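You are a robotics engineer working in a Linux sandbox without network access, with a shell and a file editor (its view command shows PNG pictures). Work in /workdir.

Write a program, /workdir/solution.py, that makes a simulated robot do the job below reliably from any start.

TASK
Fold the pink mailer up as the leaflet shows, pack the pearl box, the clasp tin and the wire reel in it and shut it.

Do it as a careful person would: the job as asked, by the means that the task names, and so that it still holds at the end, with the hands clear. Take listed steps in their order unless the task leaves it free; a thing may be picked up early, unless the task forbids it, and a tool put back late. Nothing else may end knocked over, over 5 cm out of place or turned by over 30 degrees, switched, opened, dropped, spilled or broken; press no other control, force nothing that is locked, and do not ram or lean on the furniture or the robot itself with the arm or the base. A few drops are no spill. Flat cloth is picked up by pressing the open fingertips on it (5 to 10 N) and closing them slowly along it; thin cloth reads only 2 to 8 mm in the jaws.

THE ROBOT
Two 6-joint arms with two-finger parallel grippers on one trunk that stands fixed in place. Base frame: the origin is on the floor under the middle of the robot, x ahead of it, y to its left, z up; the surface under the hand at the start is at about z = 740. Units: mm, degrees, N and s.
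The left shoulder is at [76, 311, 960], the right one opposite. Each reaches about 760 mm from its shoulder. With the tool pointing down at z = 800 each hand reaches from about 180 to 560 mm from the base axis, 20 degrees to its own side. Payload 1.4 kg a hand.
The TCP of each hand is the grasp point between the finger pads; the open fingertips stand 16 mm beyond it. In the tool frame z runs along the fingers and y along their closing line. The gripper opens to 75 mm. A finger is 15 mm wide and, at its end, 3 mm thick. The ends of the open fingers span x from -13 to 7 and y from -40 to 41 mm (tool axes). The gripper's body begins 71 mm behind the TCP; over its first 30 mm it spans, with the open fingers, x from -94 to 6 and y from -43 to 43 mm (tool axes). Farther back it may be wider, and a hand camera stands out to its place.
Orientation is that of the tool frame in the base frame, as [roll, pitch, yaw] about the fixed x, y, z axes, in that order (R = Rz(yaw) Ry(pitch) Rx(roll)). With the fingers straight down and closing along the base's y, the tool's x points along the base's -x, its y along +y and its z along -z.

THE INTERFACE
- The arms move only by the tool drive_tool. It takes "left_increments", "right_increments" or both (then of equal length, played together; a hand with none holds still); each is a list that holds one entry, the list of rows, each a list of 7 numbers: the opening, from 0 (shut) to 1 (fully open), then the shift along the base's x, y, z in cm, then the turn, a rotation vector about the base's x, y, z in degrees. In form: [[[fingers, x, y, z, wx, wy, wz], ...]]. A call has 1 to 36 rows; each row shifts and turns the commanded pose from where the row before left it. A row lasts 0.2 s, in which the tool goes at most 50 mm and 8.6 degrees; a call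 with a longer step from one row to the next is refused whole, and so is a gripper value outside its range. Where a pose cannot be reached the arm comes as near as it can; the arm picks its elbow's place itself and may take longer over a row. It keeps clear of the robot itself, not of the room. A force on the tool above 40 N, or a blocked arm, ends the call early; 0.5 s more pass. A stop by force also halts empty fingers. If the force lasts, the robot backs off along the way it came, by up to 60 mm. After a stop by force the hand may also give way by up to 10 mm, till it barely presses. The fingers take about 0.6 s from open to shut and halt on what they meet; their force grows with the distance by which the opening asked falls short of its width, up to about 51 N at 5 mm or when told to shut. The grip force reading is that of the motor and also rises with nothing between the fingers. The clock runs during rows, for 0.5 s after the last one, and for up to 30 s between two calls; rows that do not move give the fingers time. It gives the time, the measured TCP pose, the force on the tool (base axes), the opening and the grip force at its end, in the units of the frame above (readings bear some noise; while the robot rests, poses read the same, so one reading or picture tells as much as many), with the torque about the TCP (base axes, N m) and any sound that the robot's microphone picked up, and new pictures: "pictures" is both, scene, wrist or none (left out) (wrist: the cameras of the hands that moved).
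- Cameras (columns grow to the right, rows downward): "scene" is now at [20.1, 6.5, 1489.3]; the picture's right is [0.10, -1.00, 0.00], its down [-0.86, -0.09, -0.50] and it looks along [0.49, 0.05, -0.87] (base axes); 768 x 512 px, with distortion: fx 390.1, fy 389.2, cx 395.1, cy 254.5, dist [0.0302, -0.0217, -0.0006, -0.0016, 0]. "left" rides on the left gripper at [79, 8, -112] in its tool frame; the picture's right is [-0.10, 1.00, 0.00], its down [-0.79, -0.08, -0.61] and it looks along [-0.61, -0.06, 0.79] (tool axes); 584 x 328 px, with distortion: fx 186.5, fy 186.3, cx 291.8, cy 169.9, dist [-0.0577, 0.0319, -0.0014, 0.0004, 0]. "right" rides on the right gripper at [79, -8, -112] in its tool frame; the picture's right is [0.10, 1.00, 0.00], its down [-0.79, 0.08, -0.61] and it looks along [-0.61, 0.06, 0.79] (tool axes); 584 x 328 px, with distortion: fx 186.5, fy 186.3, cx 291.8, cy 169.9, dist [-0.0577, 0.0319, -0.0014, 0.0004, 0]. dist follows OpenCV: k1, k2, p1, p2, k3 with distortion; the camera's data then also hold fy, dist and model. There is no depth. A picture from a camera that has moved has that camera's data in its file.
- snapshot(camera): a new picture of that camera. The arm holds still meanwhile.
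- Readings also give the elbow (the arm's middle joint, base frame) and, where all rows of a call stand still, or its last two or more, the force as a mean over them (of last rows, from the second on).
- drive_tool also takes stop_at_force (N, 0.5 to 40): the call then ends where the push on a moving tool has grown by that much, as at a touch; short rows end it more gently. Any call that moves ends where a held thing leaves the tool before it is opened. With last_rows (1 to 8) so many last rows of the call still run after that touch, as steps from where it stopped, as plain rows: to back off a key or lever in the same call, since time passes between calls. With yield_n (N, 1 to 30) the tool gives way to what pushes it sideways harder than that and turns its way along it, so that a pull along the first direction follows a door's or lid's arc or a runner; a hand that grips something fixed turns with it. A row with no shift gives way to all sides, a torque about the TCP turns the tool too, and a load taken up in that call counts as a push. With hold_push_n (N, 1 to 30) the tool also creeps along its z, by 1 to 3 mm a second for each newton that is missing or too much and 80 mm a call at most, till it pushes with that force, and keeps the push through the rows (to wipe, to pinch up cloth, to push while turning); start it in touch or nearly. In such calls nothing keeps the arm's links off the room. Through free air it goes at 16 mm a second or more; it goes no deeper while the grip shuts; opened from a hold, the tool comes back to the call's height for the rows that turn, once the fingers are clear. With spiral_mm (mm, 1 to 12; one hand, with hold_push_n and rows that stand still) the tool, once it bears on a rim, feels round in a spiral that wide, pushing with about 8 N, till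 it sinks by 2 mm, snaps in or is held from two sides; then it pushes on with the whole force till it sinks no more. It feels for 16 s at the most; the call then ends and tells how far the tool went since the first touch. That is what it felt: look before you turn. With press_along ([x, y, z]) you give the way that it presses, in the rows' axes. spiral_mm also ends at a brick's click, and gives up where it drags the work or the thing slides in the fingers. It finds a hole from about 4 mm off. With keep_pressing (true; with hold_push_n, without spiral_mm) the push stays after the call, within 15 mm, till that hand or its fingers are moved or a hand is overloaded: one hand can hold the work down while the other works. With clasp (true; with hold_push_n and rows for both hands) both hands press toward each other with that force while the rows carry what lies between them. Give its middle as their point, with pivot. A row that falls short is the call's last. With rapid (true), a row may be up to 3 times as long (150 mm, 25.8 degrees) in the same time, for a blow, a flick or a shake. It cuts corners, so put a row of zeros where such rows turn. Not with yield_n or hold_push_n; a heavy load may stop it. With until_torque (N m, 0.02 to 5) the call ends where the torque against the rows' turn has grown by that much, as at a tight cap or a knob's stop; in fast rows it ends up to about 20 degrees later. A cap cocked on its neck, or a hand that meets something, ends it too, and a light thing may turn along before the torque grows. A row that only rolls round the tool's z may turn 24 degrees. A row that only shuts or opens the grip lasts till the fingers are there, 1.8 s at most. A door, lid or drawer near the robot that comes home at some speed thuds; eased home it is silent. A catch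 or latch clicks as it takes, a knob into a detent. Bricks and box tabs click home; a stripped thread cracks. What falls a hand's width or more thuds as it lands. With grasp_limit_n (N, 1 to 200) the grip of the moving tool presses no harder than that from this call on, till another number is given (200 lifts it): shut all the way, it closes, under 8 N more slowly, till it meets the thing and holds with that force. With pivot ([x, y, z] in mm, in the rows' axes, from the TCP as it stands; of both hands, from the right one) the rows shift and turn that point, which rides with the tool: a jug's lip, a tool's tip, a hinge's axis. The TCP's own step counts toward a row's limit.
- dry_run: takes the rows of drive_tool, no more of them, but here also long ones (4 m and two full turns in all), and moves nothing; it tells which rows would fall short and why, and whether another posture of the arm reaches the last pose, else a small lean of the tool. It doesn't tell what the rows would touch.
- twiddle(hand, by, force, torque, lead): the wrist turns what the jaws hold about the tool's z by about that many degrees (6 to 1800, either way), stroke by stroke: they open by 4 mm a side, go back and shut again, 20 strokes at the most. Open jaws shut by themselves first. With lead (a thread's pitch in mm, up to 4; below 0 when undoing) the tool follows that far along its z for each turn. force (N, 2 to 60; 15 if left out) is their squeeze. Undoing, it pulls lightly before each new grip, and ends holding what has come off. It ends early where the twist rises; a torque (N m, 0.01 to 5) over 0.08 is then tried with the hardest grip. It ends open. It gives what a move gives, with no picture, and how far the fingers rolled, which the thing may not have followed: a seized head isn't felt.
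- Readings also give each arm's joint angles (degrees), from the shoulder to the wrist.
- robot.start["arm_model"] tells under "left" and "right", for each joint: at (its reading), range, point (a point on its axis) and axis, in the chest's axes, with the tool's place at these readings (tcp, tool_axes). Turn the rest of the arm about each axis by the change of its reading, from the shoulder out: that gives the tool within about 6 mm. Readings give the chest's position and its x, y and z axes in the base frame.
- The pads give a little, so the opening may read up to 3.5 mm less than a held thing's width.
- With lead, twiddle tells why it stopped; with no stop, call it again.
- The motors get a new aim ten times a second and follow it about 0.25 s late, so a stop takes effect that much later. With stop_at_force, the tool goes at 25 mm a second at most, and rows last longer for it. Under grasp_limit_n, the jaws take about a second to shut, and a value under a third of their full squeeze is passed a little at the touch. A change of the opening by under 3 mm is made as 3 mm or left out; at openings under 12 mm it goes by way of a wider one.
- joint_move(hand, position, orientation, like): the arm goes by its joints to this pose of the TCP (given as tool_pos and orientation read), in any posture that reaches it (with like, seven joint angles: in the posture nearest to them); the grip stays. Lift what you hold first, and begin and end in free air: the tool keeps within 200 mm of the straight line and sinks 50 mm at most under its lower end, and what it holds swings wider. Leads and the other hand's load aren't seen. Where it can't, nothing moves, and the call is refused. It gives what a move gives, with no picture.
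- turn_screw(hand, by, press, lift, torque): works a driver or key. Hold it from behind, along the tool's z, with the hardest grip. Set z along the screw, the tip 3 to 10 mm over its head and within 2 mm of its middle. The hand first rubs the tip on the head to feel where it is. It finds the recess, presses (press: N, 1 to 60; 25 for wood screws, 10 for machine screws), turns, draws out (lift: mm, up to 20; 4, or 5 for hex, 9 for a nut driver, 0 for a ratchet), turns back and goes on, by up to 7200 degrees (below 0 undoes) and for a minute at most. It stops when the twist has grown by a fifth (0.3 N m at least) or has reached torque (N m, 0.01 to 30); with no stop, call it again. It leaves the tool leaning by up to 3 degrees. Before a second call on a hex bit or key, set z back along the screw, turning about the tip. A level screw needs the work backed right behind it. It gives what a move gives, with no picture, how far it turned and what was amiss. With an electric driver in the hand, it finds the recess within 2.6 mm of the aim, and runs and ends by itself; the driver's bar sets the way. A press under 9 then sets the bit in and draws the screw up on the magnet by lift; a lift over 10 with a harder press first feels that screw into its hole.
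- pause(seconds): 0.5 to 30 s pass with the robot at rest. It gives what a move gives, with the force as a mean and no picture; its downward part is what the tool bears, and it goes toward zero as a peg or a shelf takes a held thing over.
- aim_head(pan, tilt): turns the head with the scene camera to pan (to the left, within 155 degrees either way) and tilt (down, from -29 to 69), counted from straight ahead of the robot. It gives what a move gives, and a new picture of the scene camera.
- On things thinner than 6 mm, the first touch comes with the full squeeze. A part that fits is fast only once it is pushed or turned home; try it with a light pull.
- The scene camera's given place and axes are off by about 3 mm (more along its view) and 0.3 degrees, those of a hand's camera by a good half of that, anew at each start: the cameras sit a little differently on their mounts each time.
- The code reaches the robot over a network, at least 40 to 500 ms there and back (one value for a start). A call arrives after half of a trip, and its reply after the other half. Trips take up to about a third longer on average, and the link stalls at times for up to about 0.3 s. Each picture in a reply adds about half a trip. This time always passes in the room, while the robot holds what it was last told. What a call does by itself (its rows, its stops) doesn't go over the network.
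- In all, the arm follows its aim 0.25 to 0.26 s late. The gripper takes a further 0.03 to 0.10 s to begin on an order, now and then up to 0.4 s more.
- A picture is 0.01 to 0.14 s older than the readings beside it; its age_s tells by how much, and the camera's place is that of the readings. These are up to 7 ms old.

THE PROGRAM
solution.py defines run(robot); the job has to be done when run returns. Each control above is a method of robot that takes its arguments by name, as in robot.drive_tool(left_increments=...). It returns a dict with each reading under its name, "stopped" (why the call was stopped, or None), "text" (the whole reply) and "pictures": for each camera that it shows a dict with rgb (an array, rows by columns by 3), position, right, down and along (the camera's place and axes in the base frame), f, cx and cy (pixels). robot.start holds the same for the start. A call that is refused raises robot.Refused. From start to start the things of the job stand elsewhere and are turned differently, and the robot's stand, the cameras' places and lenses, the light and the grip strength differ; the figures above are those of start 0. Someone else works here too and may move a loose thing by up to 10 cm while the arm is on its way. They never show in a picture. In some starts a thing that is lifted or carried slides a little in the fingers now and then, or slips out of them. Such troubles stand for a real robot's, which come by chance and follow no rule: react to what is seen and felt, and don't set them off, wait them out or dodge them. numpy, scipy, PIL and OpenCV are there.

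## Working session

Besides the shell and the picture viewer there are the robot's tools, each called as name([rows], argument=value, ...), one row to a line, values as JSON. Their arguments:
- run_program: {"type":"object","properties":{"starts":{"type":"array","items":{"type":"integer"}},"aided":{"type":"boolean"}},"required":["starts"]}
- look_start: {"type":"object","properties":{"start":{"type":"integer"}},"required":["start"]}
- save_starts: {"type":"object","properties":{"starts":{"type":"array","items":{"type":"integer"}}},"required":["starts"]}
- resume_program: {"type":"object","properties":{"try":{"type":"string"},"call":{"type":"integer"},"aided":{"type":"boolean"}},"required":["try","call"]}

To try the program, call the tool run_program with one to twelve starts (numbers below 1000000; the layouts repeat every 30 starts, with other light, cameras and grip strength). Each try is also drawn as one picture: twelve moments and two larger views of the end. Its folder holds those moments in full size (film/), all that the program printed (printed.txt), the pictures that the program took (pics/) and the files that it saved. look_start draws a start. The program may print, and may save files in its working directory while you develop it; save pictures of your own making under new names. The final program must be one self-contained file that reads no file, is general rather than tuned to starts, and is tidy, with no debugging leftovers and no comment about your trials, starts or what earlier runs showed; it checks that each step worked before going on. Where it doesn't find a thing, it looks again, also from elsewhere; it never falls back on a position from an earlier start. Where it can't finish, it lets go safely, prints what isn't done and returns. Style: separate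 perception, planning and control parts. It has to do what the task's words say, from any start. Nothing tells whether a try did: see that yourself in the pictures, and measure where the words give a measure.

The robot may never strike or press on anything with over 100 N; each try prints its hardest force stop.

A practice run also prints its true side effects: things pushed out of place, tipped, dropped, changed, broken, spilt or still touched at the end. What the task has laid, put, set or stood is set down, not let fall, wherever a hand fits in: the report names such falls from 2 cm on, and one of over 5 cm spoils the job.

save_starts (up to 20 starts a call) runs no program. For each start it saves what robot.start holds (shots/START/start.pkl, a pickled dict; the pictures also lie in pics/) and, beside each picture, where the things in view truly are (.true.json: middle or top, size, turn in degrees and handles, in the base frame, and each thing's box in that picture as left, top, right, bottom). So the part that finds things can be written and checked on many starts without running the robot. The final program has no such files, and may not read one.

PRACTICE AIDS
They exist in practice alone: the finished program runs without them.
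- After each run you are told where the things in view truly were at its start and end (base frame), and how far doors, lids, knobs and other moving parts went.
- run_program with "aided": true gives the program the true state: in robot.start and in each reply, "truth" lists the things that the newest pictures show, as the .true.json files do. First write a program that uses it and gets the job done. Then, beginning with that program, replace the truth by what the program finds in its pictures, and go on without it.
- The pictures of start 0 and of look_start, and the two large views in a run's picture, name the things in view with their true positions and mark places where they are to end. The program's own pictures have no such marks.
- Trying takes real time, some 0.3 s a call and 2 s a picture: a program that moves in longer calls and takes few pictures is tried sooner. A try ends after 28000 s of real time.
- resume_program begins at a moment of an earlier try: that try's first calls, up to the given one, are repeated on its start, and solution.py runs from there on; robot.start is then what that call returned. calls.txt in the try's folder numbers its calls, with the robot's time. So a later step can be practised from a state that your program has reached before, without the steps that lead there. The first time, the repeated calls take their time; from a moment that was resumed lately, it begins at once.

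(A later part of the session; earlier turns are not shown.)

resume_program(try="127_start4", call=275, aided=true)

```text
start 4: the program ran to its end; ended at 1499 s after 402 calls; force stops 1, the hardest at 41 N; side effects: none; picture: runs/130_start4/film.png
truly, at the start (base frame, mm): pink mailer middle [412.0, 240.0, 741.0], turned -83.0 degrees; pearl box middle [485.0, 560.0, 748.0], turned 31.0 degrees; pink mailer inside top [416.0, 240.0, 743.0], turned -83.0 degrees; clasp tin middle [618.0, 470.0, 748.0], turned 13.0 degrees; wire reel middle [597.0, -83.0, 748.0], turned -99.0 degrees; pink mailer left front ear middle [313.0, 349.0, 741.0], turned to -0.0 degrees (shut 90.0, open 0.0); pink mailer right front ear middle [340.0, 111.0, 741.0], turned to -0.0 degrees (shut 90.0, open 0.0); pink mailer front wall middle [325.0, 230.0, 741.0], turned to 0.0 degrees (shut 90.0, open 0.0); pink mailer left outer wall middle [397.0, 369.0, 741.0], turned to -0.0 degrees (shut 90.0, open 0.0); pink mailer left wall top middle [393.0, 404.0, 741.0], turned to 0.0 degrees (shut 90.0, open 0.0); pink mailer left inner wall middle [389.0, 438.0, 741.0], turned to 0.0 degrees (shut 90.0, open 0.0); pink mailer right wall top middle [431.0, 76.0, 741.0], turned to 0.0 degrees (shut 90.0, open 0.0); pink mailer right inner wall middle [435.0, 42.0, 741.0], turned to 0.0 degrees (shut 90.0, open 0.0); pink mailer right outer wall middle [427.0, 111.0, 741.0], turned to -0.0 degrees (shut 90.0, open 0.0); pink mailer left back ear middle [485.0, 369.0, 741.0], turned to 0.0 degrees (shut 90.0, open 0.0); pink mailer back wall middle [500.0, 250.0, 741.0], turned to -0.0 degrees (shut 90.0, open 0.0)
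truly, at the end (base frame, mm): pink mailer left wall top middle [432.0, 112.0, 805.0], turned to 81.8 degrees (shut 90.0, open 0.0)
truly, parts that move: pink mailer left front ear turns from 90 (shut) to 0 (open) degrees: -0 at the start, -33.3 to 164.8 on the way, 89.5 at the end; pink mailer right front ear turns from 90 (shut) to 0 (open) degrees: -0 at the start, -33.3 to 168.1 on the way, 89.5 at the end; pink mailer front wall turns from 90 (shut) to 0 (open) degrees: 0 at the start, 0 to 148.2 on the way, 89.2 at the end; pink mailer left outer wall turns from 90 (shut) to 0 (open) degrees: -0 at the start, -0 to 90.4 on the way, 89.6 at the end; pink mailer left wall top turns from 90 (shut) to 0 (open) degrees: 0 at the start, 0 to 99.1 on the way, 81.8 at the end; pink mailer left inner wall turns from 90 (shut) to 0 (open) degrees: 0 at the start, 0 to 111.5 on the way, 97.6 at the end; pink mailer right wall top turns from 90 (shut) to 0 (open) degrees: 0 at the start, 0 to 99.3 on the way, 85.2 at the end; pink mailer right inner wall turns from 90 (shut) to 0 (open) degrees: 0 at the start, 0 to 99 on the way, 94.2 at the end
 ! 464 snap_tabs stopped in row 2 (left hand): the held thing left the tool; the commanded pose is now the measured one
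 ! 467 snap_tabs heard: click, click
 ! 501 snap_tabs stopped in row 2 (right hand): the held thing left the tool; the commanded pose is now the measured one
 ! 502 snap_tabs heard: click, click | stopped in row 2 (right hand): the held thing left the tool; the commanded pose is now t
 setback 549 pick the item has been moved
 redo 653 tuck does not go in lid 104/70 tuck 80/102
 ! 656 tuck_in stopped in row 2 (right hand): the force on the tool passed its limit at 41 N (the readings are from after the
 setback 656 tuck_in stopped in row 2 (right hand): the force on the tool passed 
DONE calls 677 t 1499 cpu 34
```

```bash
cd /workdir && wc -l src/*.py && cat src/g_job.py
```

```text
   113 src/a_geom.py
   126 src/b_arm.py
   119 src/c_mailer.py
    85 src/d2_calibration.py
    78 src/d3_eyes.py
   294 src/d_perception.py
   584 src/e_planning.py
   274 src/f_control.py
   635 src/g_job.py
  2308 total
# ======================================================================================
# The job
# ======================================================================================

class Job:
    """The steps of the job. Each is checked with the cameras and repeated if it has not worked."""

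    def __init__(self, robot):
        self.robot = robot
        self.motion = Motion(robot)
        self.hands = Hands(self.motion)
        self.eyes = Eyes(robot, self.motion.hands)
        self.packers = {}

    def steps(self):
        return [("finding the mailer and the three things", self.survey),
                ("clearing the space for the blank", self.clear_space),
                ("laying the blank square", self.lay_square),
                ("lifting the flaps off the table", self.lift_flaps),
                ("folding the back wall up", self.fold_back_wall),
                ("folding the front wall up", self.fold_front_wall),
                ("folding the four ears in", self.fold_ears),
                ("rolling and locking the left side wall", lambda: self.lock_side(LEFT)),
                ("rolling and locking the right side wall", lambda: self.lock_side(RIGHT)),
                ("packing the three things", self.pack),
                ("shutting the lid", self.shut)]

    # ---- Looking and checking -------------------------------------------------------

    @property
    def mailer(self):
        return self.eyes.mailer

    @property
    def angles(self):
        return self.eyes.mailer.angles

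    def look(self, expected=None, cameras=SIDES):
        self.eyes.look(expected, cameras)
        self.hands.frame = self.mailer.frame

    def confirm(self):
        """With a hand about to touch the mailer: makes sure that it has not been moved meanwhile."""
        if self.eyes.mailer_has_moved():
            raise Setback("the mailer has been moved")

    def attempt(self, action, expected, cameras=SIDES):
        """Tries an action, and looks at the creases that it should have changed."""
        try:
            action()
        except Setback:
            self.hands.withdraw()
        self.look(expected, cameras)

    def work(self, action, expected, done, trouble, well=lambda: True, cameras=SIDES, tries=3):
        """Repeats an action till it is well done."""
        for _ in range(tries):
            self.attempt(action, expected, cameras)
            if done() and well():
                return
        if not done():
            raise Failure(trouble)

    def unchanged(self, *creases):
        return {name: self.angles[name] for name in creases}

    def survey(self):
        self.eyes.turn_head()
        for place in (clear_of_table, gate, clear_of_table):
            self.hands.rest(place)
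            if self.eyes.survey():
                break
        else:
            raise Failure("the flat mailer is not to be seen")
        self.calibrate(FIRST_VIEWS)
        self.find(self.eyes.items)

    def calibrate(self, views):
        """Shows the blank to the hand cameras from several sides, to learn how the arms truly stand."""
        for _ in range(3):
            sightings = []
            for view in views:
                with suppress(Setback):
                    self.motion.travel({side: viewpoint(side, view) for side in SIDES}, rest=2, pictures="wrist")
                    sightings += [self.eyes.mailer_sight(side, self.motion.reply) for side in SIDES]
            self.hands.rest(clear_of_table)
            before = self.mailer.frame
            self.look()
            if apart(before, self.mailer.frame) < 3:
                self.eyes.calibrate([self.eyes.mailer_sight(Eyes.SCENE)] + sightings)
                self.hands.frame = self.mailer.frame
                return
        raise Failure("the blank does not lie still")

    def find(self, items):
        """Looks for the items with one camera after another, and from other places, till all are seen."""
        for place, pan in ((clear_of_table, 0), (gate, 0), (clear_of_table, 25), (gate, -25)):
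            self.hands.rest(place)
            if pan:
                self.eyes.turn_head(pan)
            for camera in (Eyes.SCENE,) + SIDES:
                items = items and self.eyes.spot(camera, items)
            if pan:
                self.eyes.turn_head()
            if not items:
                return
        raise Failure("not to be seen: " + ", ".join(item.name for item in items))

    # ---- Moving the items -----------------------------------------------------------

    def pick(self, side, item, planner):
        """Takes an item off the table, after one more look at it from just above."""
        grasp = planner(self.motion[side].model, item)
        if grasp is None:
            raise Setback("the item is out of reach")
        goal = Goal(grasp.pose, OPEN_GAP)
        self.motion.travel({side: goal.shifted(z=70)})
        for _ in range(3):
            before = item.pose.p
            if self.eyes.spot(side, [item]) or np.linalg.norm(item.pose.p - before) > 30:
                raise Setback("the item has been moved")
            goal = goal.shifted(*item.pose.p - before)
            if np.linalg.norm(item.pose.p - before) < 10:
                break
            self.motion.move({side: [goal.shifted(z=70)]})
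        self.motion.move({side: [goal.shifted(z=22)]})
        self.motion.land(side, goal)
        self.motion.set_gap({side: 0}, limit=30)
        self.motion.move({side: [goal.opened(0).shifted(z=45)]})
        self.check_grip(side, item)

    def holds(self, side, item):
        return abs(self.motion[side].gap - item.width + 2) < 6

    def check_grip(self, side, item):
        if not self.holds(side, item):
            raise Setback("the item is not in the jaws")

    def set_down(self, side, item, spot):
        """Sets the held item on the table, pointing away from the arm's foot."""
        hand = self.motion[side]
        heading = heading_from(hand.model, spot)
        elevation = np.degrees(np.arcsin(-hand.goal.pose.R[2, 2]))
        goal = Goal(around_item(spot, pointing(heading, elevation), TABLE_Z))
        self.motion.travel({side: goal.shifted(z=45)})
        self.check_grip(side, item)
        self.motion.move({side: [goal.shifted(z=16)]})
        self.motion.land(side, goal.shifted(z=1))
        self.motion.set_gap({side: OPEN_GAP})
        self.motion.move({side: [goal.opened(OPEN_GAP).shifted(z=70)]})
        item.pose = on_table(*spot[:2], heading)

    def break_off(self, side, item):
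        """After a setback with an item: puts it back if it is still held, and looks for it."""
        with suppress(Setback):
            self.motion.move({side: [Goal(self.motion[side].tip, self.motion[side].goal.gap).shifted(z=50)]})
            if self.holds(side, item):
                self.set_down(side, item, item.pose.p)
        self.find([item])

    def park(self, item, area):
        """Sees to it that an item lies outside the area, and so that it can be taken for packing."""
        side = self.packers[item.name]
        model, others = self.motion[side].model, [other for other in self.eyes.items if other is not item]
        for _ in range(6):
            grasp = plan_packing_grasp(model, item)
            if room_from(area, item.pose.p) > 35 and grasp and grasp.cost < 25:
                return
            spot = plan_parking(model, item, others, area, self.eyes.table)
            if spot is None:
                break
            try:
                self.pick(side, item, plan_grasp)
                self.set_down(side, item, spot)
                self.find([item])
            except Setback:
                self.break_off(side, item)
        raise Failure(f"the {item.name} cannot be moved out of the way")

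    def clear_space(self):
        self.packers = packing_hands(self.eyes.items)
        for item in self.eyes.items:
            self.park(item, working_area(self.mailer, self.eyes.table))

    def is_packed(self, item):
        x, y, _ = self.mailer.frame.inverse().apply(item.pose.p)
        return abs(x) < HALF_WIDTH - 15 and abs(y) < HALF_DEPTH - 10

    def put_in(self, side, item):
        way = packing_way(side, item)
        self.hands.travel({side: way[0]})
        self.check_grip(side, item)
        self.confirm()
        self.hands.move(side, way[1:-1], speed=90)
        self.motion.land(side, way[-1].seen_from(self.mailer.frame))
        self.check_grip(side, item)
        gap = self.motion[side].gap + 9
        self.motion.set_gap({side: gap})
        item.pose = on_table(*self.mailer.frame.apply(way[-1].pose.p)[:2], yaw_of(self.mailer.frame) + 90)
        self.hands.move(side, [goal.opened(gap) for goal in way[-3:0:-1]])
        self.hands.rest(gate)
        self.eyes.spot(Eyes.SCENE, [item])

    def pack(self):
        for item in self.eyes.items:
            side = self.packers[item.name]
            for _ in range(6):
                if self.is_packed(item):
                    break
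                try:
                    if plan_packing_grasp(self.motion[side].model, item) is None:
                        self.park(item, working_area(self.mailer, self.eyes.table))
                    self.pick(side, item, plan_packing_grasp)
                    self.put_in(side, item)
                except Setback:
                    self.break_off(side, item)
                    self.hands.rest(gate)
                    self.look()
            if not self.is_packed(item):
                raise Failure(f"the {item.name} is not in the box")

    # ---- Moving the mailer ----------------------------------------------------------

    def slide(self, place, tolerance=12):
        """Drags the mailer by two flat panels till it lies at the place."""
        models = {side: self.motion[side].model for side in SIDES}
        for _ in range(12):
            target = short_of_leaflet(self.mailer, place, self.eyes.table)
            if apart(self.mailer.frame, target) < tolerance:
                return
            tracks = plan_slide(models, self.mailer, target, self.eyes.table)
            if tracks is None:
                break
            try:
                self.drag(tracks)
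            except Setback:
                self.hands.withdraw()
            self.hands.rest(clear_of_table)
            self.look()
        raise Failure("the mailer cannot be slid into place")

    def drag(self, tracks):
        starts = {side: Goal(poses[0]) for side, poses in tracks.items()}
        self.motion.travel({side: start.shifted(z=70) for side, start in starts.items()})
        self.confirm()
        self.motion.move({side: [start.shifted(z=6)] for side, start in starts.items()})
        self.motion.settle(*SIDES, tolerance=2)
        self.motion.move({side: dragging(poses) for side, poses in tracks.items()}, speed=70, keep_trim=True)
        ends = {side: Goal(Pose(self.motion[side].tip.p, start.pose.R)) for side, start in starts.items()}
        self.motion.move({side: [end.pushing(-5 * EZ), end.shifted(z=5), end.shifted(z=70)]
                          for side, end in ends.items()}, speed=80)

    def bring_to(self, place, tolerance=16):
        """Brings the mailer back to a place, by its front wall if that stands."""
        if self.angles["front wall"] < 70:
            self.slide(place, tolerance)
        elif apart(self.mailer.frame, place) > tolerance:
            self.take_front_wall(LEFT if self.mailer.frame.p[1] > place.p[1] else RIGHT, place)
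            self.hands.let_go()
            self.hands.rest(gate)
            self.look()

    def lay_square(self):
        self.slide(square_place(self.eyes.table))
        self.calibrate(CLOSE_VIEWS)

    def hold_down(self, hold):
        self.hands.travel({hold.side: hold.way[0]})
        self.confirm()
        self.hands.press_down(hold)

    def finish(self, side):
        """Takes the working hand away, and then the holding one."""
        self.hands.rest(gate, [side])
        self.hands.let_go()
        self.hands.rest(gate)

    # ---- Folding --------------------------------------------------------------------

    def lift_flaps(self):
        self.lift_flap(FRONT_PINCH, square_place(self.eyes.table), 18, 21)
        for pinch in HEM_PINCHES:
            self.lift_flap(pinch, square_place(self.eyes.table), 30)

    def lift_flap(self, pinch, place, tolerance, enough=16):
        def action():
            self.slide(place, tolerance)
            self.pinch_up(pinch)

        self.work(action, {pinch.name: enough + 2}, lambda: self.angles[pinch.name] > 12, f"the {pinch.name} stays flat",
                  lambda: self.angles[pinch.name] > enough, cameras=[pinch.side], tries=8)

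    def pinch_up(self, pinch):
        side, hand = pinch.side, self.motion[pinch.side]
        self.hands.rest(clear_of_table, [OTHER[side]])
        self.hands.travel({side: pinch.start().shifted(z=60)})
        self.confirm()
        landed = self.seat_pinch(pinch)
        width = hand.gap + 2
        with suppress(Setback):
            self.hands.move(side, [pinch.swung(landed, angle, width) for angle in pinch.SWING],
                            keep_trim=True, speed=32, rest=13)
        self.hands.move(side, pinch.release(landed, width, min(FULL_GAP, hand.gap + 12)), keep_trim=True, speed=80)

    def seat_pinch(self, pinch):
        """Shuts the jaws on the flap's edge; their gap shows if the inner one is behind the crease."""
        side, hand = pinch.side, self.motion[pinch.side]
        length = pinch.panel.length * cos(self.angles[pinch.name])
        inward = 0.7 * (pinch.panel.length - length)
        for tries_left in (2, 1, 0):
            start = pinch.start(inward)
            self.hands.move(side, [start.shifted(z=10)])
            self.motion.settle(side)
            self.hands.bear_on(side, pinch.landed(start))
            landed = self.hands.tip(side)
            shut = pinch.swung(landed, 0, pinch.span, share=0.8)
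            self.hands.move(side, [replace(shut, gap=pinch.gap), shut], keep_trim=True, rest=5, grasp_limit_n=pinch.SQUEEZE)
            behind = hand.gap + 1.5 - length
            if not (-4 < behind < 2.5 and tries_left):
                return landed
            self.hands.move(side, [Goal(landed, pinch.gap)], keep_trim=True, rest=3)
            inward += min(4, pinch.BEHIND - behind)

    def fold_back_wall(self):
        self.work(self.lift_back_wall, {"back wall": 52, "lid": 3, "right lid wing": 0},
                  lambda: self.angles["back wall"] > 38, "the back wall does not rise")
        expected = {"back wall": 86, "lid": 0, "left back ear": -9, "right back ear": -9}
        tops = iter((151, 154, 157))
        self.work(lambda: self.tip_back_wall(next(tops)), {**expected, **self.unchanged("right lid wing", "front wall")},
< truncated lines 341-374 >
...(angle, rest) for angle in np.linspace(115, 151, 5)], speed=60)
        self.hands.push_harder(RIGHT, back_wall_under, top)
        self.motion.wait(6)
        self.hands.move(RIGHT, [behind_back_wall(angle, 88) for angle in (135, 120, 105, 90)]
                        + way_behind_back_wall(86)[::-1], speed=80)
        self.finish(RIGHT)

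    def fold_front_wall(self):
        self.work(self.lift_front_wall, {"front wall": 42, **self.unchanged("back wall", "lid")},
                  lambda: self.angles["front wall"] > 30, "the front wall does not rise", tries=4)
        expected = {"front wall": 86, "left front ear": -14, "right front ear": -14}
        self.work(self.tip_front_wall, {**expected, **self.unchanged("back wall", "lid")},
                  lambda: self.angles["front wall"] > 72, "the front wall does not stay up",
                  lambda: self.angles["front wall"] > 84)

    def lift_front_wall(self, top=72):
        """Raises the front wall by its edge, far enough for a fingertip to get under it."""
        self.bring_to(WORK_PLACE)
        self.hold_down(FRONT_HOLD)
        rest = self.angles["front wall"]
        start = on_front_edge(max(12, rest - 3), rest).shifted(y=-18)
        self.hands.approach(RIGHT, [start.shifted(z=70), start], 1.5)
        for angle in np.linspace(rest, top, 6):
            self.hands.push([on_front_edge(angle, rest)], speed=50, keep_trim=True)
            self.motion.settle(RIGHT, tolerance=3, tries=2, ignore=self.hands.frame.R @ vec(0, -cos(angle), sin(angle)))
        self.motion.wait(3)
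        end = on_front_edge(top - 20, rest)
        self.hands.push([end, end.shifted(0, -22, -4), end.shifted(20, -25, 60)], speed=80)
        self.finish(RIGHT)

    def tip_front_wall(self, top=151):
        """Bends the front wall far inward, from where it springs back upright."""
        self.bring_to(WORK_PLACE)
        self.hold_down(FRONT_HOLD)
        rest = self.angles["front wall"]
        arc = [under_front_wall(angle, rest) for angle in np.linspace(rest, top, 10)]
        start = arc[0].shifted(y=-26)
        self.hands.approach(RIGHT, [start.shifted(30, 5, 75), start.shifted(z=25), start])
        self.hands.push(arc, speed=60)
        self.motion.settle(RIGHT)
        self.motion.wait(6)
        end = under_front_wall(80, 90)
        self.hands.push([under_front_wall(angle, 88) for angle in (135, 120, 105, 90)]
                        + [end.shifted(y=-15), end.shifted(40, -15, 60)], speed=80)
        self.finish(RIGHT)

    def open_ears(self, side):
        return [end for end in (BACK, FRONT) if self.angles[f"{side} {end} ear"] < 72]

    def fold_ears(self):
        for side in SIDES:
            expected = {f"{side} {end} ear": 86 for end in (BACK, FRONT)}
            self.work(lambda: self.turn_ears_in(side), {**expected, **self.unchanged("back wall", "front wall", "lid")},
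                      lambda: not self.open_ears(side), f"the {side} ears do not stay in")

    def turn_ears_in(self, side, top=152):
        self.bring_to(WORK_PLACE)
        self.hold_down(SIDE_HOLDS[OTHER[side]])
        for end in (BACK, FRONT) if BACK in self.open_ears(side) else (FRONT,):
            wall = self.angles[end + " wall"]
            done = behind_ear(side, end, wall, 70, 90)
            self.hands.approach(side, way_behind_ear(side, end, wall, min(0, self.angles[f"{side} {end} ear"])))
            self.hands.push([behind_ear(side, end, wall, angle) for angle in (0, 20, 45, 70, 90, 110, 130, 140, top)],
                            speed=60)
            self.motion.settle(side, ignore=EZ)
            self.motion.wait(4)
            self.hands.push([behind_ear(side, end, wall, angle, 90) for angle in (130, 110, 90)]
                            + [done, done.shifted(SIGN[side] * 70, -20, 50)], speed=80)
        self.finish(side)

    def side_stands(self, side):
        outer, top, inner = (self.angles[f"{side} {name}"] for name in HEM)
        return outer > 80 and outer + top + inner > 215

    def lock_side(self, side):
        hem = {name: angle for name, angle in locked_side(side).items() if "ear" not in name}
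        expected = {**hem, "back wall": 90, "front wall": 90, **self.unchanged("lid", side + " lid wing")}
        self.motion.clicks = 0
        for _ in range(4):
            self.attempt(lambda: self.roll_side(side), expected)
            if self.side_stands(side) and self.motion.clicks < TABS:
                self.attempt(lambda: self.press_side(side), expected)
            if self.side_stands(side) and self.motion.clicks >= TABS:
                self.eyes.mailer = self.mailer.folded(locked_side(side))
                return
        raise Failure(f"the {side} side wall does not lock")

    def roll_side(self, side):
        self.bring_to(WORK_PLACE)
        self.hold_down(SIDE_HOLDS[OTHER[side]])
        outer, top, inner = (self.angles[f"{side} {name}"] for name in HEM)
        if outer < 70 and not self.side_stands(OTHER[side]):
            for end in (BACK, FRONT):
                self.right_wall(side, end)
        if self.angles[side + " lid wing"] > 8:
            self.flatten_wing(side)
        way, goals = plan_roll(side, outer, top + inner)
        self.hands.approach(side, way, 1.2)
        self.hands.move(side, goals[:1], speed=40, keep_trim=True)
        self.hands.push(goals, speed=50)
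        self.motion.settle(side)
        self.motion.wait(3)
        self.snap_tabs(side)
        free = rolled(side, 30 if self.motion.clicks >= TABS else 60)
        self.hands.move(side, [free], rest=3, keep_trim=True)
        self.hands.move(side, [free.backed(75), free.backed(75).shifted(SIGN[side] * 30, 0, 25)])
        self.finish(side)

    def snap_tabs(self, side):
        """Pinches the wall flat, then drags its inner half down with a light grip till the tabs click."""
        shut = rolled(side, 0)
        for grip in (8, 12, 6):
            self.hands.move(side, [shut.opened(gap) for gap in (26, 21, 16, 0)],
                            speed=40, keep_trim=True, rest=5, grasp_limit_n=200)
            if self.motion[side].gap < 4 * CARD and self.motion.clicks < TABS:
                self.motion.set_gap({side: 0}, limit=grip)
                self.hands.move(side, [shut.pushing(24 * vec(0, sin(20), -cos(20)))], speed=40, keep_trim=True, rest=4)
                self.hands.move(side, [shut], speed=80, keep_trim=True)
            self.motion.set_gap({side: 30}, limit=200)
            if self.motion.clicks >= TABS:
                return
            self.motion.settle(side, tolerance=2)

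    def press_side(self, side):
        """Pushes down on a wall that stands with its tabs at their slots."""
        top = on_wall_top(side)
        way = [top.shifted(SIGN[side] * 60, -15, 40), top.shifted(z=8)]
        self.hands.approach(side, way, 1.2)
        self.hands.bear_on(side, on_wall_top(side, 10))
        self.motion.wait(1)
        self.hands.move(side, [top], speed=60, keep_trim=True)
        self.hands.move(side, way[::-1])
        self.hands.rest(gate)

    def right_wall(self, side, end):
        """Nudges a wall almost upright, so that its ear lies where the side wall will close over it."""
        s, start, done = SIGN[side], righting(side, end, 60), righting(side, end, 74)
        clear, top = {BACK: ((s * 65, -15, 10), 86), FRONT: ((s * 20, -10, 60), 88)}[end]
        self.hands.approach(side, [start.shifted(*clear), start], 3)
        self.hands.push([righting(side, end, angle) for angle in (70, top - 6)], speed=50)
        self.motion.settle(side)
        self.hands.move(side, [righting(side, end, top)], speed=20, keep_trim=True)
        self.motion.settle(side)
        self.hands.push([done, done.shifted(*clear)])
        self.hands.rest(gate, [side])

    def flatten_wing(self, side):
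        """Bends a wing back out of the way of the hand that rolls the side wall."""
        self.hands.travel({side: before_wing(side, 45).backed(50)})
        self.hands.move(side, [before_wing(side, angle) for angle in (45, 15, -18)], speed=60)
        self.motion.settle(side, tolerance=2)
        self.motion.wait(2)
        self.hands.move(side, [before_wing(side, 20), before_wing(side, 20).backed(70)])

    # ---- Shutting -------------------------------------------------------------------

    def shut(self):
        wings = [side + " lid wing" for side in SIDES]
        self.look(self.unchanged("lid", "tuck", *wings))
        self.work(self.curl_tuck, {"lid": -3, "tuck": 53}, lambda: self.angles["tuck"] > 42, "the tuck stays straight")
        self.work(self.lower_wings_in, {"lid": 32, "tuck": 64, **dict.fromkeys(wings, 87)},
                  lambda: lid_lean(self.mailer) > 26 and min(self.angles[name] for name in wings) > 68,
                  "the lid's wings do not stay inside")
        self.work(self.tuck_in, {"lid": 63, "tuck": 105},
                  lambda: lid_lean(self.mailer) > 52 and self.angles["tuck"] > 85, "the tuck does not go in")
        self.work(self.press_lid, {"lid": 90, "tuck": 88}, lambda: lid_lean(self.mailer) > 85, "the lid does not stay shut")
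        self.hands.rest(clear_of_table)

    def take_front_wall(self, side, place):
        """Takes the box by its front wall, slides it to the place and holds it there."""
        open_grip = front_wall_grip(side, 36)
        self.hands.travel({side: open_grip.backed(70)})
        self.confirm()
        self.hands.move(side, [open_grip])
        self.motion.settle(side)
        self.motion.set_gap({side: 0}, limit=200)
        hold = Hold(side, front_wall_grip(side).pushing(-9 * EZ), [open_grip.backed(70), open_grip])
        self.hands.hold = hold
        self.carried_to(place)
        self.hands.move(side, [front_wall_grip(side)], speed=60)
        self.motion.settle(side)
        self.hands.move(side, [hold.goal], keep_trim=True)
        self.look()

    def carried_to(self, place):
        """Notes that the box goes to a place, and with it what it holds."""
        shift = place @ self.mailer.frame.inverse()
        for item in filter(self.is_packed, self.eyes.items):
            item.pose = shift @ item.pose
        self.eyes.mailer, self.hands.frame = self.mailer.placed(place), place

    def curl_tuck(self, top=116, lean=-25):
        """Gives the tuck a set, with the lid leaning back so that it keeps none itself."""
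        self.take_front_wall(LEFT, CURLING_PLACE)
        self.hands.approach(RIGHT, way_onto_tuck(lid_lean(self.mailer), self.angles["tuck"]), 1.2)
        self.motion.set_gap({RIGHT: 0}, limit=200)
        self.hands.push([curling(lean * share, top * share, loaded=True) for share in np.linspace(0, 1, 8)[1:]], speed=70)
        self.motion.settle(RIGHT, tolerance=2)
        self.motion.wait(3)
        way_back = [curling(*stage) for stage in ((0.8 * lean, 0.8 * top), (-10, 72), (5, 62), (14, 56), (4, 47), (3, 50))]
        self.hands.push(way_back + [way_back[-1].opened(30), way_back[-1].opened(30).backed(85)], speed=70)
        self.finish(RIGHT)

    def lower_wings_in(self, low=37):
        """Both hands fold the wings in and lower the lid by them; then one hand takes it on down."""
        self.bring_to(CURLING_PLACE, 25)
        lean, wings = lid_lean(self.mailer), {side: max(3, self.angles[side + " lid wing"]) for side in SIDES}
        starts = {side: wing_grip(side, wings[side], lean, 48) for side in SIDES}
        self.hands.travel({side: start.backed(42) for side, start in starts.items()})
        self.confirm()
        self.hands.move_both({side: [start] for side, start in starts.items()}, speed=80)
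        self.motion.settle(*SIDES, tolerance=1.5)
        self.motion.set_gap(dict.fromkeys(SIDES, 0), limit=200)
        if min(self.motion[side].gap for side in SIDES) < CARD / 3:
            raise Setback("a wing is not in the jaws")
        self.motion.move({side: folding_wing(side, wings[side], lean, self.mailer.frame) for side in SIDES}, speed=70)
        self.carried_to(WORK_PLACE)
        self.motion.settle(*SIDES, tolerance=2, tries=1)
        self.hands.move_both({side: [wing_grip(side, 90, angle, down=1.5) for angle in (20, 28, low)]
                              for side in SIDES}, speed=50, rest=2)
        self.hands.move(LEFT, [wing_grip(LEFT, 90, low, down=2.5)], keep_trim=True)
        self.leave_wing(RIGHT, low)
        self.look({"lid": low - 4, **self.unchanged("tuck"), "left lid wing": 90, "right lid wing": 87}, [RIGHT])
        ridge = on_ridge(lid_lean(self.mailer))
        self.hands.approach(RIGHT, [ridge.shifted(70, -10, 30), ridge.shifted(z=22), ridge.shifted(z=8)], 1.2)
        self.hands.move(RIGHT, [ridge.pushing(-3 * EZ)], speed=30, keep_trim=True)
        self.leave_wing(LEFT, low)
        self.hands.move(RIGHT, [on_ridge(angle, 3) for angle in (42, 50, 58)], speed=30, keep_trim=True, rest=15)
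        self.hands.move(RIGHT, [on_ridge(56), on_ridge(50).shifted(z=4), on_ridge(38).shifted(z=25)], speed=25)
        self.hands.rest(gate)

    def leave_wing(self, side, lean):
        slack = wing_grip(side, 90, lean)
        self.hands.move(side, [slack, slack.opened(12)], rest=2)
        out = slack.opened(12).backed(28)
        self.hands.move(side, [out, out.shifted(SIGN[side] * 45, 0, 25)], speed=60)
        self.hands.rest(gate, [side])

    def tuck_in(self):
        lean, tuck = lid_lean(self.mailer), self.angles["tuck"]
        start = astride_ridge(lean, tuck, wide=True)
        self.hands.travel({RIGHT: start.shifted(70, -10, 40)})
        self.confirm()
        self.hands.move(RIGHT, [start.shifted(z=35), start.shifted(z=8)])
        self.motion.settle(RIGHT)
        for stage in tucking(lean, tuck):
            self.hands.move(RIGHT, [stage], speed=30, keep_trim=True, grasp_limit_n=200)
        self.motion.settle(RIGHT, tolerance=2, tries=2, ignore=self.hands.frame.R[:, 1])
        self.hands.move(RIGHT, [off_tuck(70, 4.5)], speed=40, keep_trim=True, rest=12)
        self.hands.move(RIGHT, [off_tuck(62), off_tuck(62).shifted(z=70)], speed=50)
        self.hands.rest(gate)

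    def press_lid(self):
        start = on_lid(lid_lean(self.mailer))
        self.hands.approach(RIGHT, [start.shifted(60, -10, 45), start.shifted(z=35), start.shifted(z=8)])
        self.hands.move(RIGHT, [on_lid(*stage) for stage in ((max(lid_lean(self.mailer), 72), 2), (82, 3), (92, 6), (92, 12))],
                        speed=30, keep_trim=True, rest=20)
        self.hands.move(RIGHT, [on_lid(92), on_lid(90).shifted(z=50)], speed=30)
        self.hands.rest(gate)


def run(robot):
    job = Job(robot)
    steps = job.steps()
    for index, (_, step) in enumerate(steps):
        try:
            step()
        except (Failure, Setback, robot.Refused) as trouble:
            with suppress(robot.Refused):
                job.hands.withdraw()
            print(f"Stopped: {trouble}. Not done: " + "; ".join(name for name, _ in steps[index:]) + ".")
            return
    print("The mailer is folded, packed and shut.")
```

```bash
cd /workdir && ls runs/130_start4 runs/130_start4/pics | head -80; tail -40 runs/130_start4/verbose.txt
```

```text
runs/130_start4:
calls.txt
film
film.png
log.pkl
pics
printed.txt
solution.py
verbose.txt

runs/130_start4/pics:
324_right.json
324_right.png
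326_scene.json
326_scene.png
331_scene.json
331_scene.png
333_scene.json
333_scene.png
358_scene.json
358_scene.png
359_left.json
359_left.png
360_right.json
360_right.png
362_scene.json
362_scene.png
384_scene.json
384_scene.png
385_left.json
385_left.png
386_right.json
386_right.png
388_scene.json
388_scene.png
396_scene.json
396_scene.png
400_scene.json
400_scene.png
402_scene.json
402_scene.png
434_scene.json
434_scene.png
435_left.json
435_left.png
436_right.json
436_right.png
438_scene.json
438_scene.png
469_scene.json
469_scene.png
470_left.json
470_left.png
471_right.json
471_right.png
473_scene.json
473_scene.png
533_scene.json
533_scene.png
534_left.json
534_left.png
535_right.json
535_right.png
537_scene.json
537_scene.png
569_scene.json
569_scene.png
570_left.json
570_left.png
571_right.json
571_right.png
573_left.json
573_left.png
575_left.json
575_left.png
581_scene.json
581_scene.png
587_scene.json
587_scene.png
590_left.json
-- 5 folding the front wall up 275 670.8
282 slide [442.  -5.] -96 d[5. 1.] 0 t0
310 attempt [444.  -8.] -94 d[4. 1.] 1 t0 FW 38/38 BW 88/86 lid -24/-21
335 attempt [457. -16.] -87 d[4. 2.] 0 t0 FW 88/88 LFE -16/-16 RFE -15/-16 BW 87/85 lid -24/-22
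-- 6 folding the four ears in 335 791.2
345 take_front_wall [439.   0.] -90 d[5. 2.] 1 t0
349 bring_to [438.  -0.] -90 d[4. 2.] 1 t0
384 attempt [439.  -0.] -90 d[4. 1.] 1 t0 LBE 94/92 LFE 100/91 BW 87/84 FW 80/80 lid -25/-22
418 attempt [439.  -0.] -90 d[4. 2.] 1 t0 RBE 92/91 RFE 96/89 BW 86/84 FW 81/81 lid -26/-22
-- 7 rolling and locking the left side wall 418 963.3
480 attempt [442.   3.] -91 d[5. 1.] 0 t0 LOW 89/90 LWT 69/80 LIW 77/99 BW 92/88 FW 88/88 lid -26/-21 LLW -3/-1
-- 8 rolling and locking the right side wall 480 1088.3
515 attempt [441.   1.] -92 d[5. 1.] 0 t0 ROW 89/90 RWT 80/83 RIW 88/96 BW 94/89? FW 88/89 lid -27/-21 RLW -11/-8
-- 9 packing the three things 515 1160.8
 setback 549 pick ('the item has been moved',)
554 pack [440.   1.] -91 d[5. 1.] 1 t0
-- 10 shutting the lid 569 1280.5
572 shut [436.   0.] -92 d[4. 1.] 1 t0 lid -28/-22 tuck 2/-1 LLW -3/-1 RLW -11/-8
585 take_front_wall [426.  -1.] -90 d[ 5. -0.] -0 t0
607 attempt [425.   1.] -90 d[5. 2.] -0 t0 lid -8/-5 tuck 53/55
623 lower_wings_in [447.   1.] -89 d[6. 2.] 1 t0 lid 28/31 tuck 52/54 LLW 89/89 RLW 88/86
635 attempt [450.  -1.] -90 d[5. 1.] 0 t0 lid 42/46 tuck 74/69 LLW 84/88 RLW 89/88
653 attempt [438.  -7.] -90 d[6. 1.] 0 t0 lid 104/70 tuck 80/102
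 setback 656 tuck_in ('stopped in row 2 (right hand): the force on the tool passed its limit at 41 N (the readings are from after the stop); the commanded pose is now the measured one',)
666 attempt [438.  17.] -89 d[5. 1.] 0 t0 lid 70/70 tuck 99/102
676 attempt [438.  18.] -89 d[5. 2.] 0 t0 lid 86/91 tuck 89/88?
```

```bash
cd /workdir && cat src/a_geom.py src/c_mailer.py src/d3_eyes.py
```

```text
"""Folds a roll-end mailer from its flat blank, packs three things in it and shuts it.

Parts: geometry and models, perception, planning, control, and the job itself.
Units are mm, degrees and N. The mailer's own frame has X to the right of someone
who faces its front wall, Y towards the lid and Z up from the table.
"""
import re
from contextlib import suppress
from dataclasses import dataclass, field, replace
from itertools import product

import cv2
import numpy as np
from scipy.ndimage import map_coordinates
from scipy.optimize import least_squares
from scipy.spatial.transform import Rotation

TABLE_Z = 740.0
LEFT, RIGHT = "left", "right"
SIDES = (LEFT, RIGHT)
SIGN = {LEFT: -1, RIGHT: 1}
OTHER = {LEFT: RIGHT, RIGHT: LEFT}
EX, EY, EZ = np.eye(3)


class Failure(Exception):
    """A step of the job cannot be finished."""


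class Setback(Exception):
    """A move was cut short, or the work is not where it was; the step may be tried again."""


# ======================================================================================
# Geometry
# ======================================================================================

def vec(*values):
    return np.array(values, float)


def unit(v):
    v = np.asarray(v, float)
    return v / np.linalg.norm(v)


def sin(degrees):
    return np.sin(np.radians(degrees))


def cos(degrees):
    return np.cos(np.radians(degrees))


def wrap(degrees, period=360.0):
    return (degrees + period / 2) % period - period / 2


def turn(rotation_vector):
    """Rotation matrix of a rotation vector in degrees."""
    return cv2.Rodrigues(np.radians(np.asarray(rotation_vector, float)))[0]


def turn_vector(matrix):
    return Rotation.from_matrix(matrix).as_rotvec(degrees=True)


def tool_axes(along, camera_side):
    """Tool orientation with the fingers pointing along a direction and the camera to one side."""
    z = unit(along)
    x = unit(np.asarray(camera_side, float) - z * (z @ camera_side))
    return np.column_stack([x, np.cross(z, x), z])


@dataclass
class Pose:
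    p: np.ndarray
    R: np.ndarray = field(default_factory=lambda: np.eye(3))

    def __matmul__(self, other):
        return Pose(self.p + self.R @ other.p, self.R @ other.R)

    def inverse(self):
        return Pose(-self.R.T @ self.p, self.R.T)

    def apply(self, points):
        return np.asarray(points, float) @ self.R.T + self.p

    def shifted(self, offset):
        return Pose(self.p + offset, self.R)

    def turned(self, rotation_vector, about):
        R = turn(rotation_vector)
        return Pose(about + R @ (self.p - about), R @ self.R)

    def towards(self, other, share):
        return Pose(self.p + share * (other.p - self.p),
                    turn(share * turn_vector(other.R @ self.R.T)) @ self.R)


def on_table(x, y, yaw):
    return Pose(vec(x, y, TABLE_Z), turn(EZ * yaw))


def yaw_of(pose):
    return np.degrees(np.arctan2(pose.R[1, 0], pose.R[0, 0]))


def apart(a, b):
    """How far two poses on the table differ, with a degree counting as 2.5 mm."""
    return np.hypot(np.linalg.norm(a.p - b.p), 2.5 * wrap(yaw_of(a) - yaw_of(b)))


# ======================================================================================
# Model of the mailer
# ======================================================================================

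CARD = 3.0
HALF_WIDTH, HALF_DEPTH, WALL = 98.2, 56.5, 63.0
HEM, TABS = ("outer wall", "wall top", "inner wall"), 2    # of each side wall
FRONT, BACK = "front", "back"
END_SIGN = {FRONT: -1, BACK: 1}


@dataclass
class Panel:
    """A panel of the flat blank: it hangs on its parent by a crease and reaches outward from it."""
    parent: str
    crease: np.ndarray
    outward: np.ndarray
    outline: np.ndarray

    @property
    def axis(self):
        return vec(self.outward[1], -self.outward[0], 0)

    @property
    def length(self):
        return ((self.outline - self.crease) @ self.outward).max()


def blank_panels():
    def panel(parent, crease, outward, outline):
        return Panel(parent, vec(*crease, 0), outward, np.array([(x, y, 0.0) for x, y in outline]))

    def mirrored(half):
        return half + [(-x, y) for x, y in half[::-1]]

    notch = [(11.5 * sin(a), -119.5 + 11.5 * cos(a)) for a in (12, 38, 64, 90)]
    corner = [(60 + 22 * cos(a), 264 + 22 * sin(a)) for a in np.linspace(0, 90, 5)]
    ear = [(95, 59.5), (146.8, 59.5), (146.8, 102), (121, 117), (95, 117.8)]
    panels = {
        "base": panel(None, (0, 0), EY, mirrored([(98.2, -56.5), (98.2, 56.5)])),
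        "front wall": panel("base", (0, -56.5), -EY, mirrored(notch + [(95, -119.5), (95, -56.5)])),
        "back wall": panel("base", (0, 56.5), EY, mirrored([(95, 56.5), (95, 119.5)])),
        "lid": panel("back wall", (0, 119.5), EY, mirrored([(87, 119.5), (87, 229)])),
        "tuck": panel("lid", (0, 229), EY, mirrored([(81, 229)] + corner))}
    for side, sign in SIGN.items():
        for name, parent, crease, outline in (
                ("front ear", "front wall", (95, -88), [(x, -y) for x, y in ear[::-1]]),
                ("back ear", "back wall", (95, 88), ear),
                ("outer wall", "base", (98.2, 0),
                 [(98.2, -58.2), (161.2, -58.2), (161.2, 58.2), (98.2, 58.2)]),
                ("wall top", side + " outer wall", (161.2, 0),
                 [(161.2, -55.5), (168.1, -54.6), (168.1, 54.6), (161.2, 55.5)]),
                ("inner wall", side + " wall top", (168.1, 0),
                 [(168.1, -54.6), (229.7, -52), (229.7, 52), (168.1, 54.6)]),
                ("lid wing", "lid", (87, 190),
                 [(87, 122), (97, 124.5), (107, 130.3), (118, 140), (130, 154.5), (139.3, 170),
                  (139.3, 205.5), (87, 224)])):
            panels[f"{side} {name}"] = panel(parent, (sign * crease[0], crease[1]), sign * EX,
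                                             [(sign * x, y) for x, y in outline[::sign]])
    return panels


PANELS = blank_panels()
CREASES = [name for name in PANELS if name != "base"]


@dataclass
class Mailer:
    """Where the mailer lies and how far each crease is folded."""
    frame: Pose
    angles: dict = field(default_factory=lambda: dict.fromkeys(CREASES, 0.0))

    def folded(self, angles):
        return Mailer(self.frame, {**self.angles, **angles})

    def placed(self, frame):
        return Mailer(frame, self.angles)

    def placements(self):
        """For each panel, the pose that takes its middle plane from the blank to the mailer's frame."""
        poses = {"base": Pose(EZ * CARD / 2)}
        for name in CREASES:
            panel = PANELS[name]
            fold = Pose(np.zeros(3)).turned(panel.axis * self.angles[name], panel.crease)
            poses[name] = poses[panel.parent] @ fold
        return poses

    def corners(self):
        return self.frame.apply(np.vstack([pose.apply(PANELS[name].outline)
                                           for name, pose in self.placements().items()]))


ITEM_HEIGHT = 16.0


@dataclass
class Item:
    """A thing to be packed, the width at which it is gripped, and where it lies.

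    Its colour reaches from its top down to the height `coloured_from`.
    """
    name: str
    footprint: np.ndarray
    width: float
    round: bool
    coloured_from: float
    pose: Pose = None

    def corners(self, pose=None):
        return (pose or self.pose).apply(np.vstack([self.footprint + EZ * z
                                                    for z in (self.coloured_from, ITEM_HEIGHT)]))


def things_to_pack():
    circle = np.array([(cos(a), sin(a), 0) for a in range(0, 360, 20)])
    return [Item("pearl box", np.array(list(product((-35, 35), (-23, 23), [0.0]))), 46, False, 3),
            Item("clasp tin", 22 * circle, 44, True, 6), Item("wire reel", 24 * circle, 48, True, 13)]


class Eyes:
    """Takes the pictures, and keeps what they have shown of the table, the mailer and the items."""

    SCENE, TILT = "scene", 55

    def __init__(self, robot, hands):
        self.robot, self.hands = robot, hands
        self.calibration = Calibration({side: hand.model for side, hand in hands.items()})
        self.table = self.mailer = self.backdrop = None
        self.items = things_to_pack()

    def turn_head(self, pan=0):
        self.robot.aim_head(pan=pan, tilt=self.TILT)

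    def sight(self, camera, reply=None):
        """A picture, placed as the calibration has it, with the robot's own parts masked."""
        picture = Picture((reply or self.robot.snapshot(camera=camera))["pictures"][camera])
        placing = len(self.calibration.placings)
        if camera == self.SCENE:
            sighting = Sighting(None, None, picture.camera, picture, placing)
            picture.hide([TRUNK])
        else:
            hand = self.hands[camera]
            sighting = Sighting(camera, hand.q, hand.tcp.inverse() @ picture.camera, picture, placing)
        picture.camera = self.calibration.camera(sighting)
        for side, hand in self.hands.items():
            picture.hide(hand.model.bodies(hand.q, hand.gap, 3)[:3] if side == camera
                         else hand.model.bodies(hand.q, hand.gap, 8))
        return sighting

    def mailer_sight(self, camera, reply=None):
        """As sight, with the items and the leaflet's pink drawings masked as well."""
        sighting = self.sight(camera, reply)
        sighting.picture.hide([padded(item.corners(), 4) for item in self.items if item.pose])
        if camera == self.SCENE:
            sighting.picture.clear[self.backdrop] = 0
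        return sighting

    def survey(self):
        """Finds the table and the flat blank; says whether the blank is in view."""
        picture = self.sight(self.SCENE).picture
        self.table = find_table(picture)
        foot = picture.project(vec(self.table.leaflet + 5, 0, TABLE_Z))[1]
        pink = cv2.dilate((picture.pink > 0.3).astype(np.uint8), np.ones((5, 5), np.uint8)) > 0
        self.backdrop = pink & (np.arange(len(pink)) < foot)[:, None]
        picture.clear[self.backdrop] = 0
        self.mailer = search_mailer(picture, Mailer(None), range(0, 360, 30))
        return self.mailer is not None and mismatch(mailer_view(picture, self.mailer), self.mailer) < 0.2

    def calibrate(self, sightings):
        """Learns from sightings of the blank where it now lies."""
        self.calibration.placings.append(self.mailer.frame)
        self.calibration.learn(sightings)
        self.mailer = self.mailer.placed(self.calibration.placings[-1])

    def look(self, expected=None, cameras=()):
        """Finds the mailer again, and measures the creases for which new angles are expected."""
        scene, creases = self.mailer_sight(self.SCENE).picture, list(expected or ())
        guesses = [self.mailer.folded(expected), self.mailer] if expected else [self.mailer]
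        mailer = locate_mailer(scene, guesses, creases)
        views = [mailer_view(scene, mailer)]
        if creases:
            close = [mailer_view(self.mailer_sight(side).picture, mailer, 100, 2) for side in cameras]
            likely = {name: [guess.angles[name] for guess in guesses] for name in creases}
            mailer = measure_creases(views + close, mailer, likely)
        self.mailer = fit_mailer(views, mailer, grains=(2, 1))

    def mailer_has_moved(self):
        return has_moved(self.mailer_sight(self.SCENE).picture, self.mailer)

    def spot(self, camera, items):
        """Notes where a new picture shows the items; gives back those that it does not show."""
        poses = find_items(self.sight(camera).picture, items, self.table)
        for item in items:
            item.pose = poses.get(item.name, item.pose)
        return [item for item in items if item.name not in poses]
```

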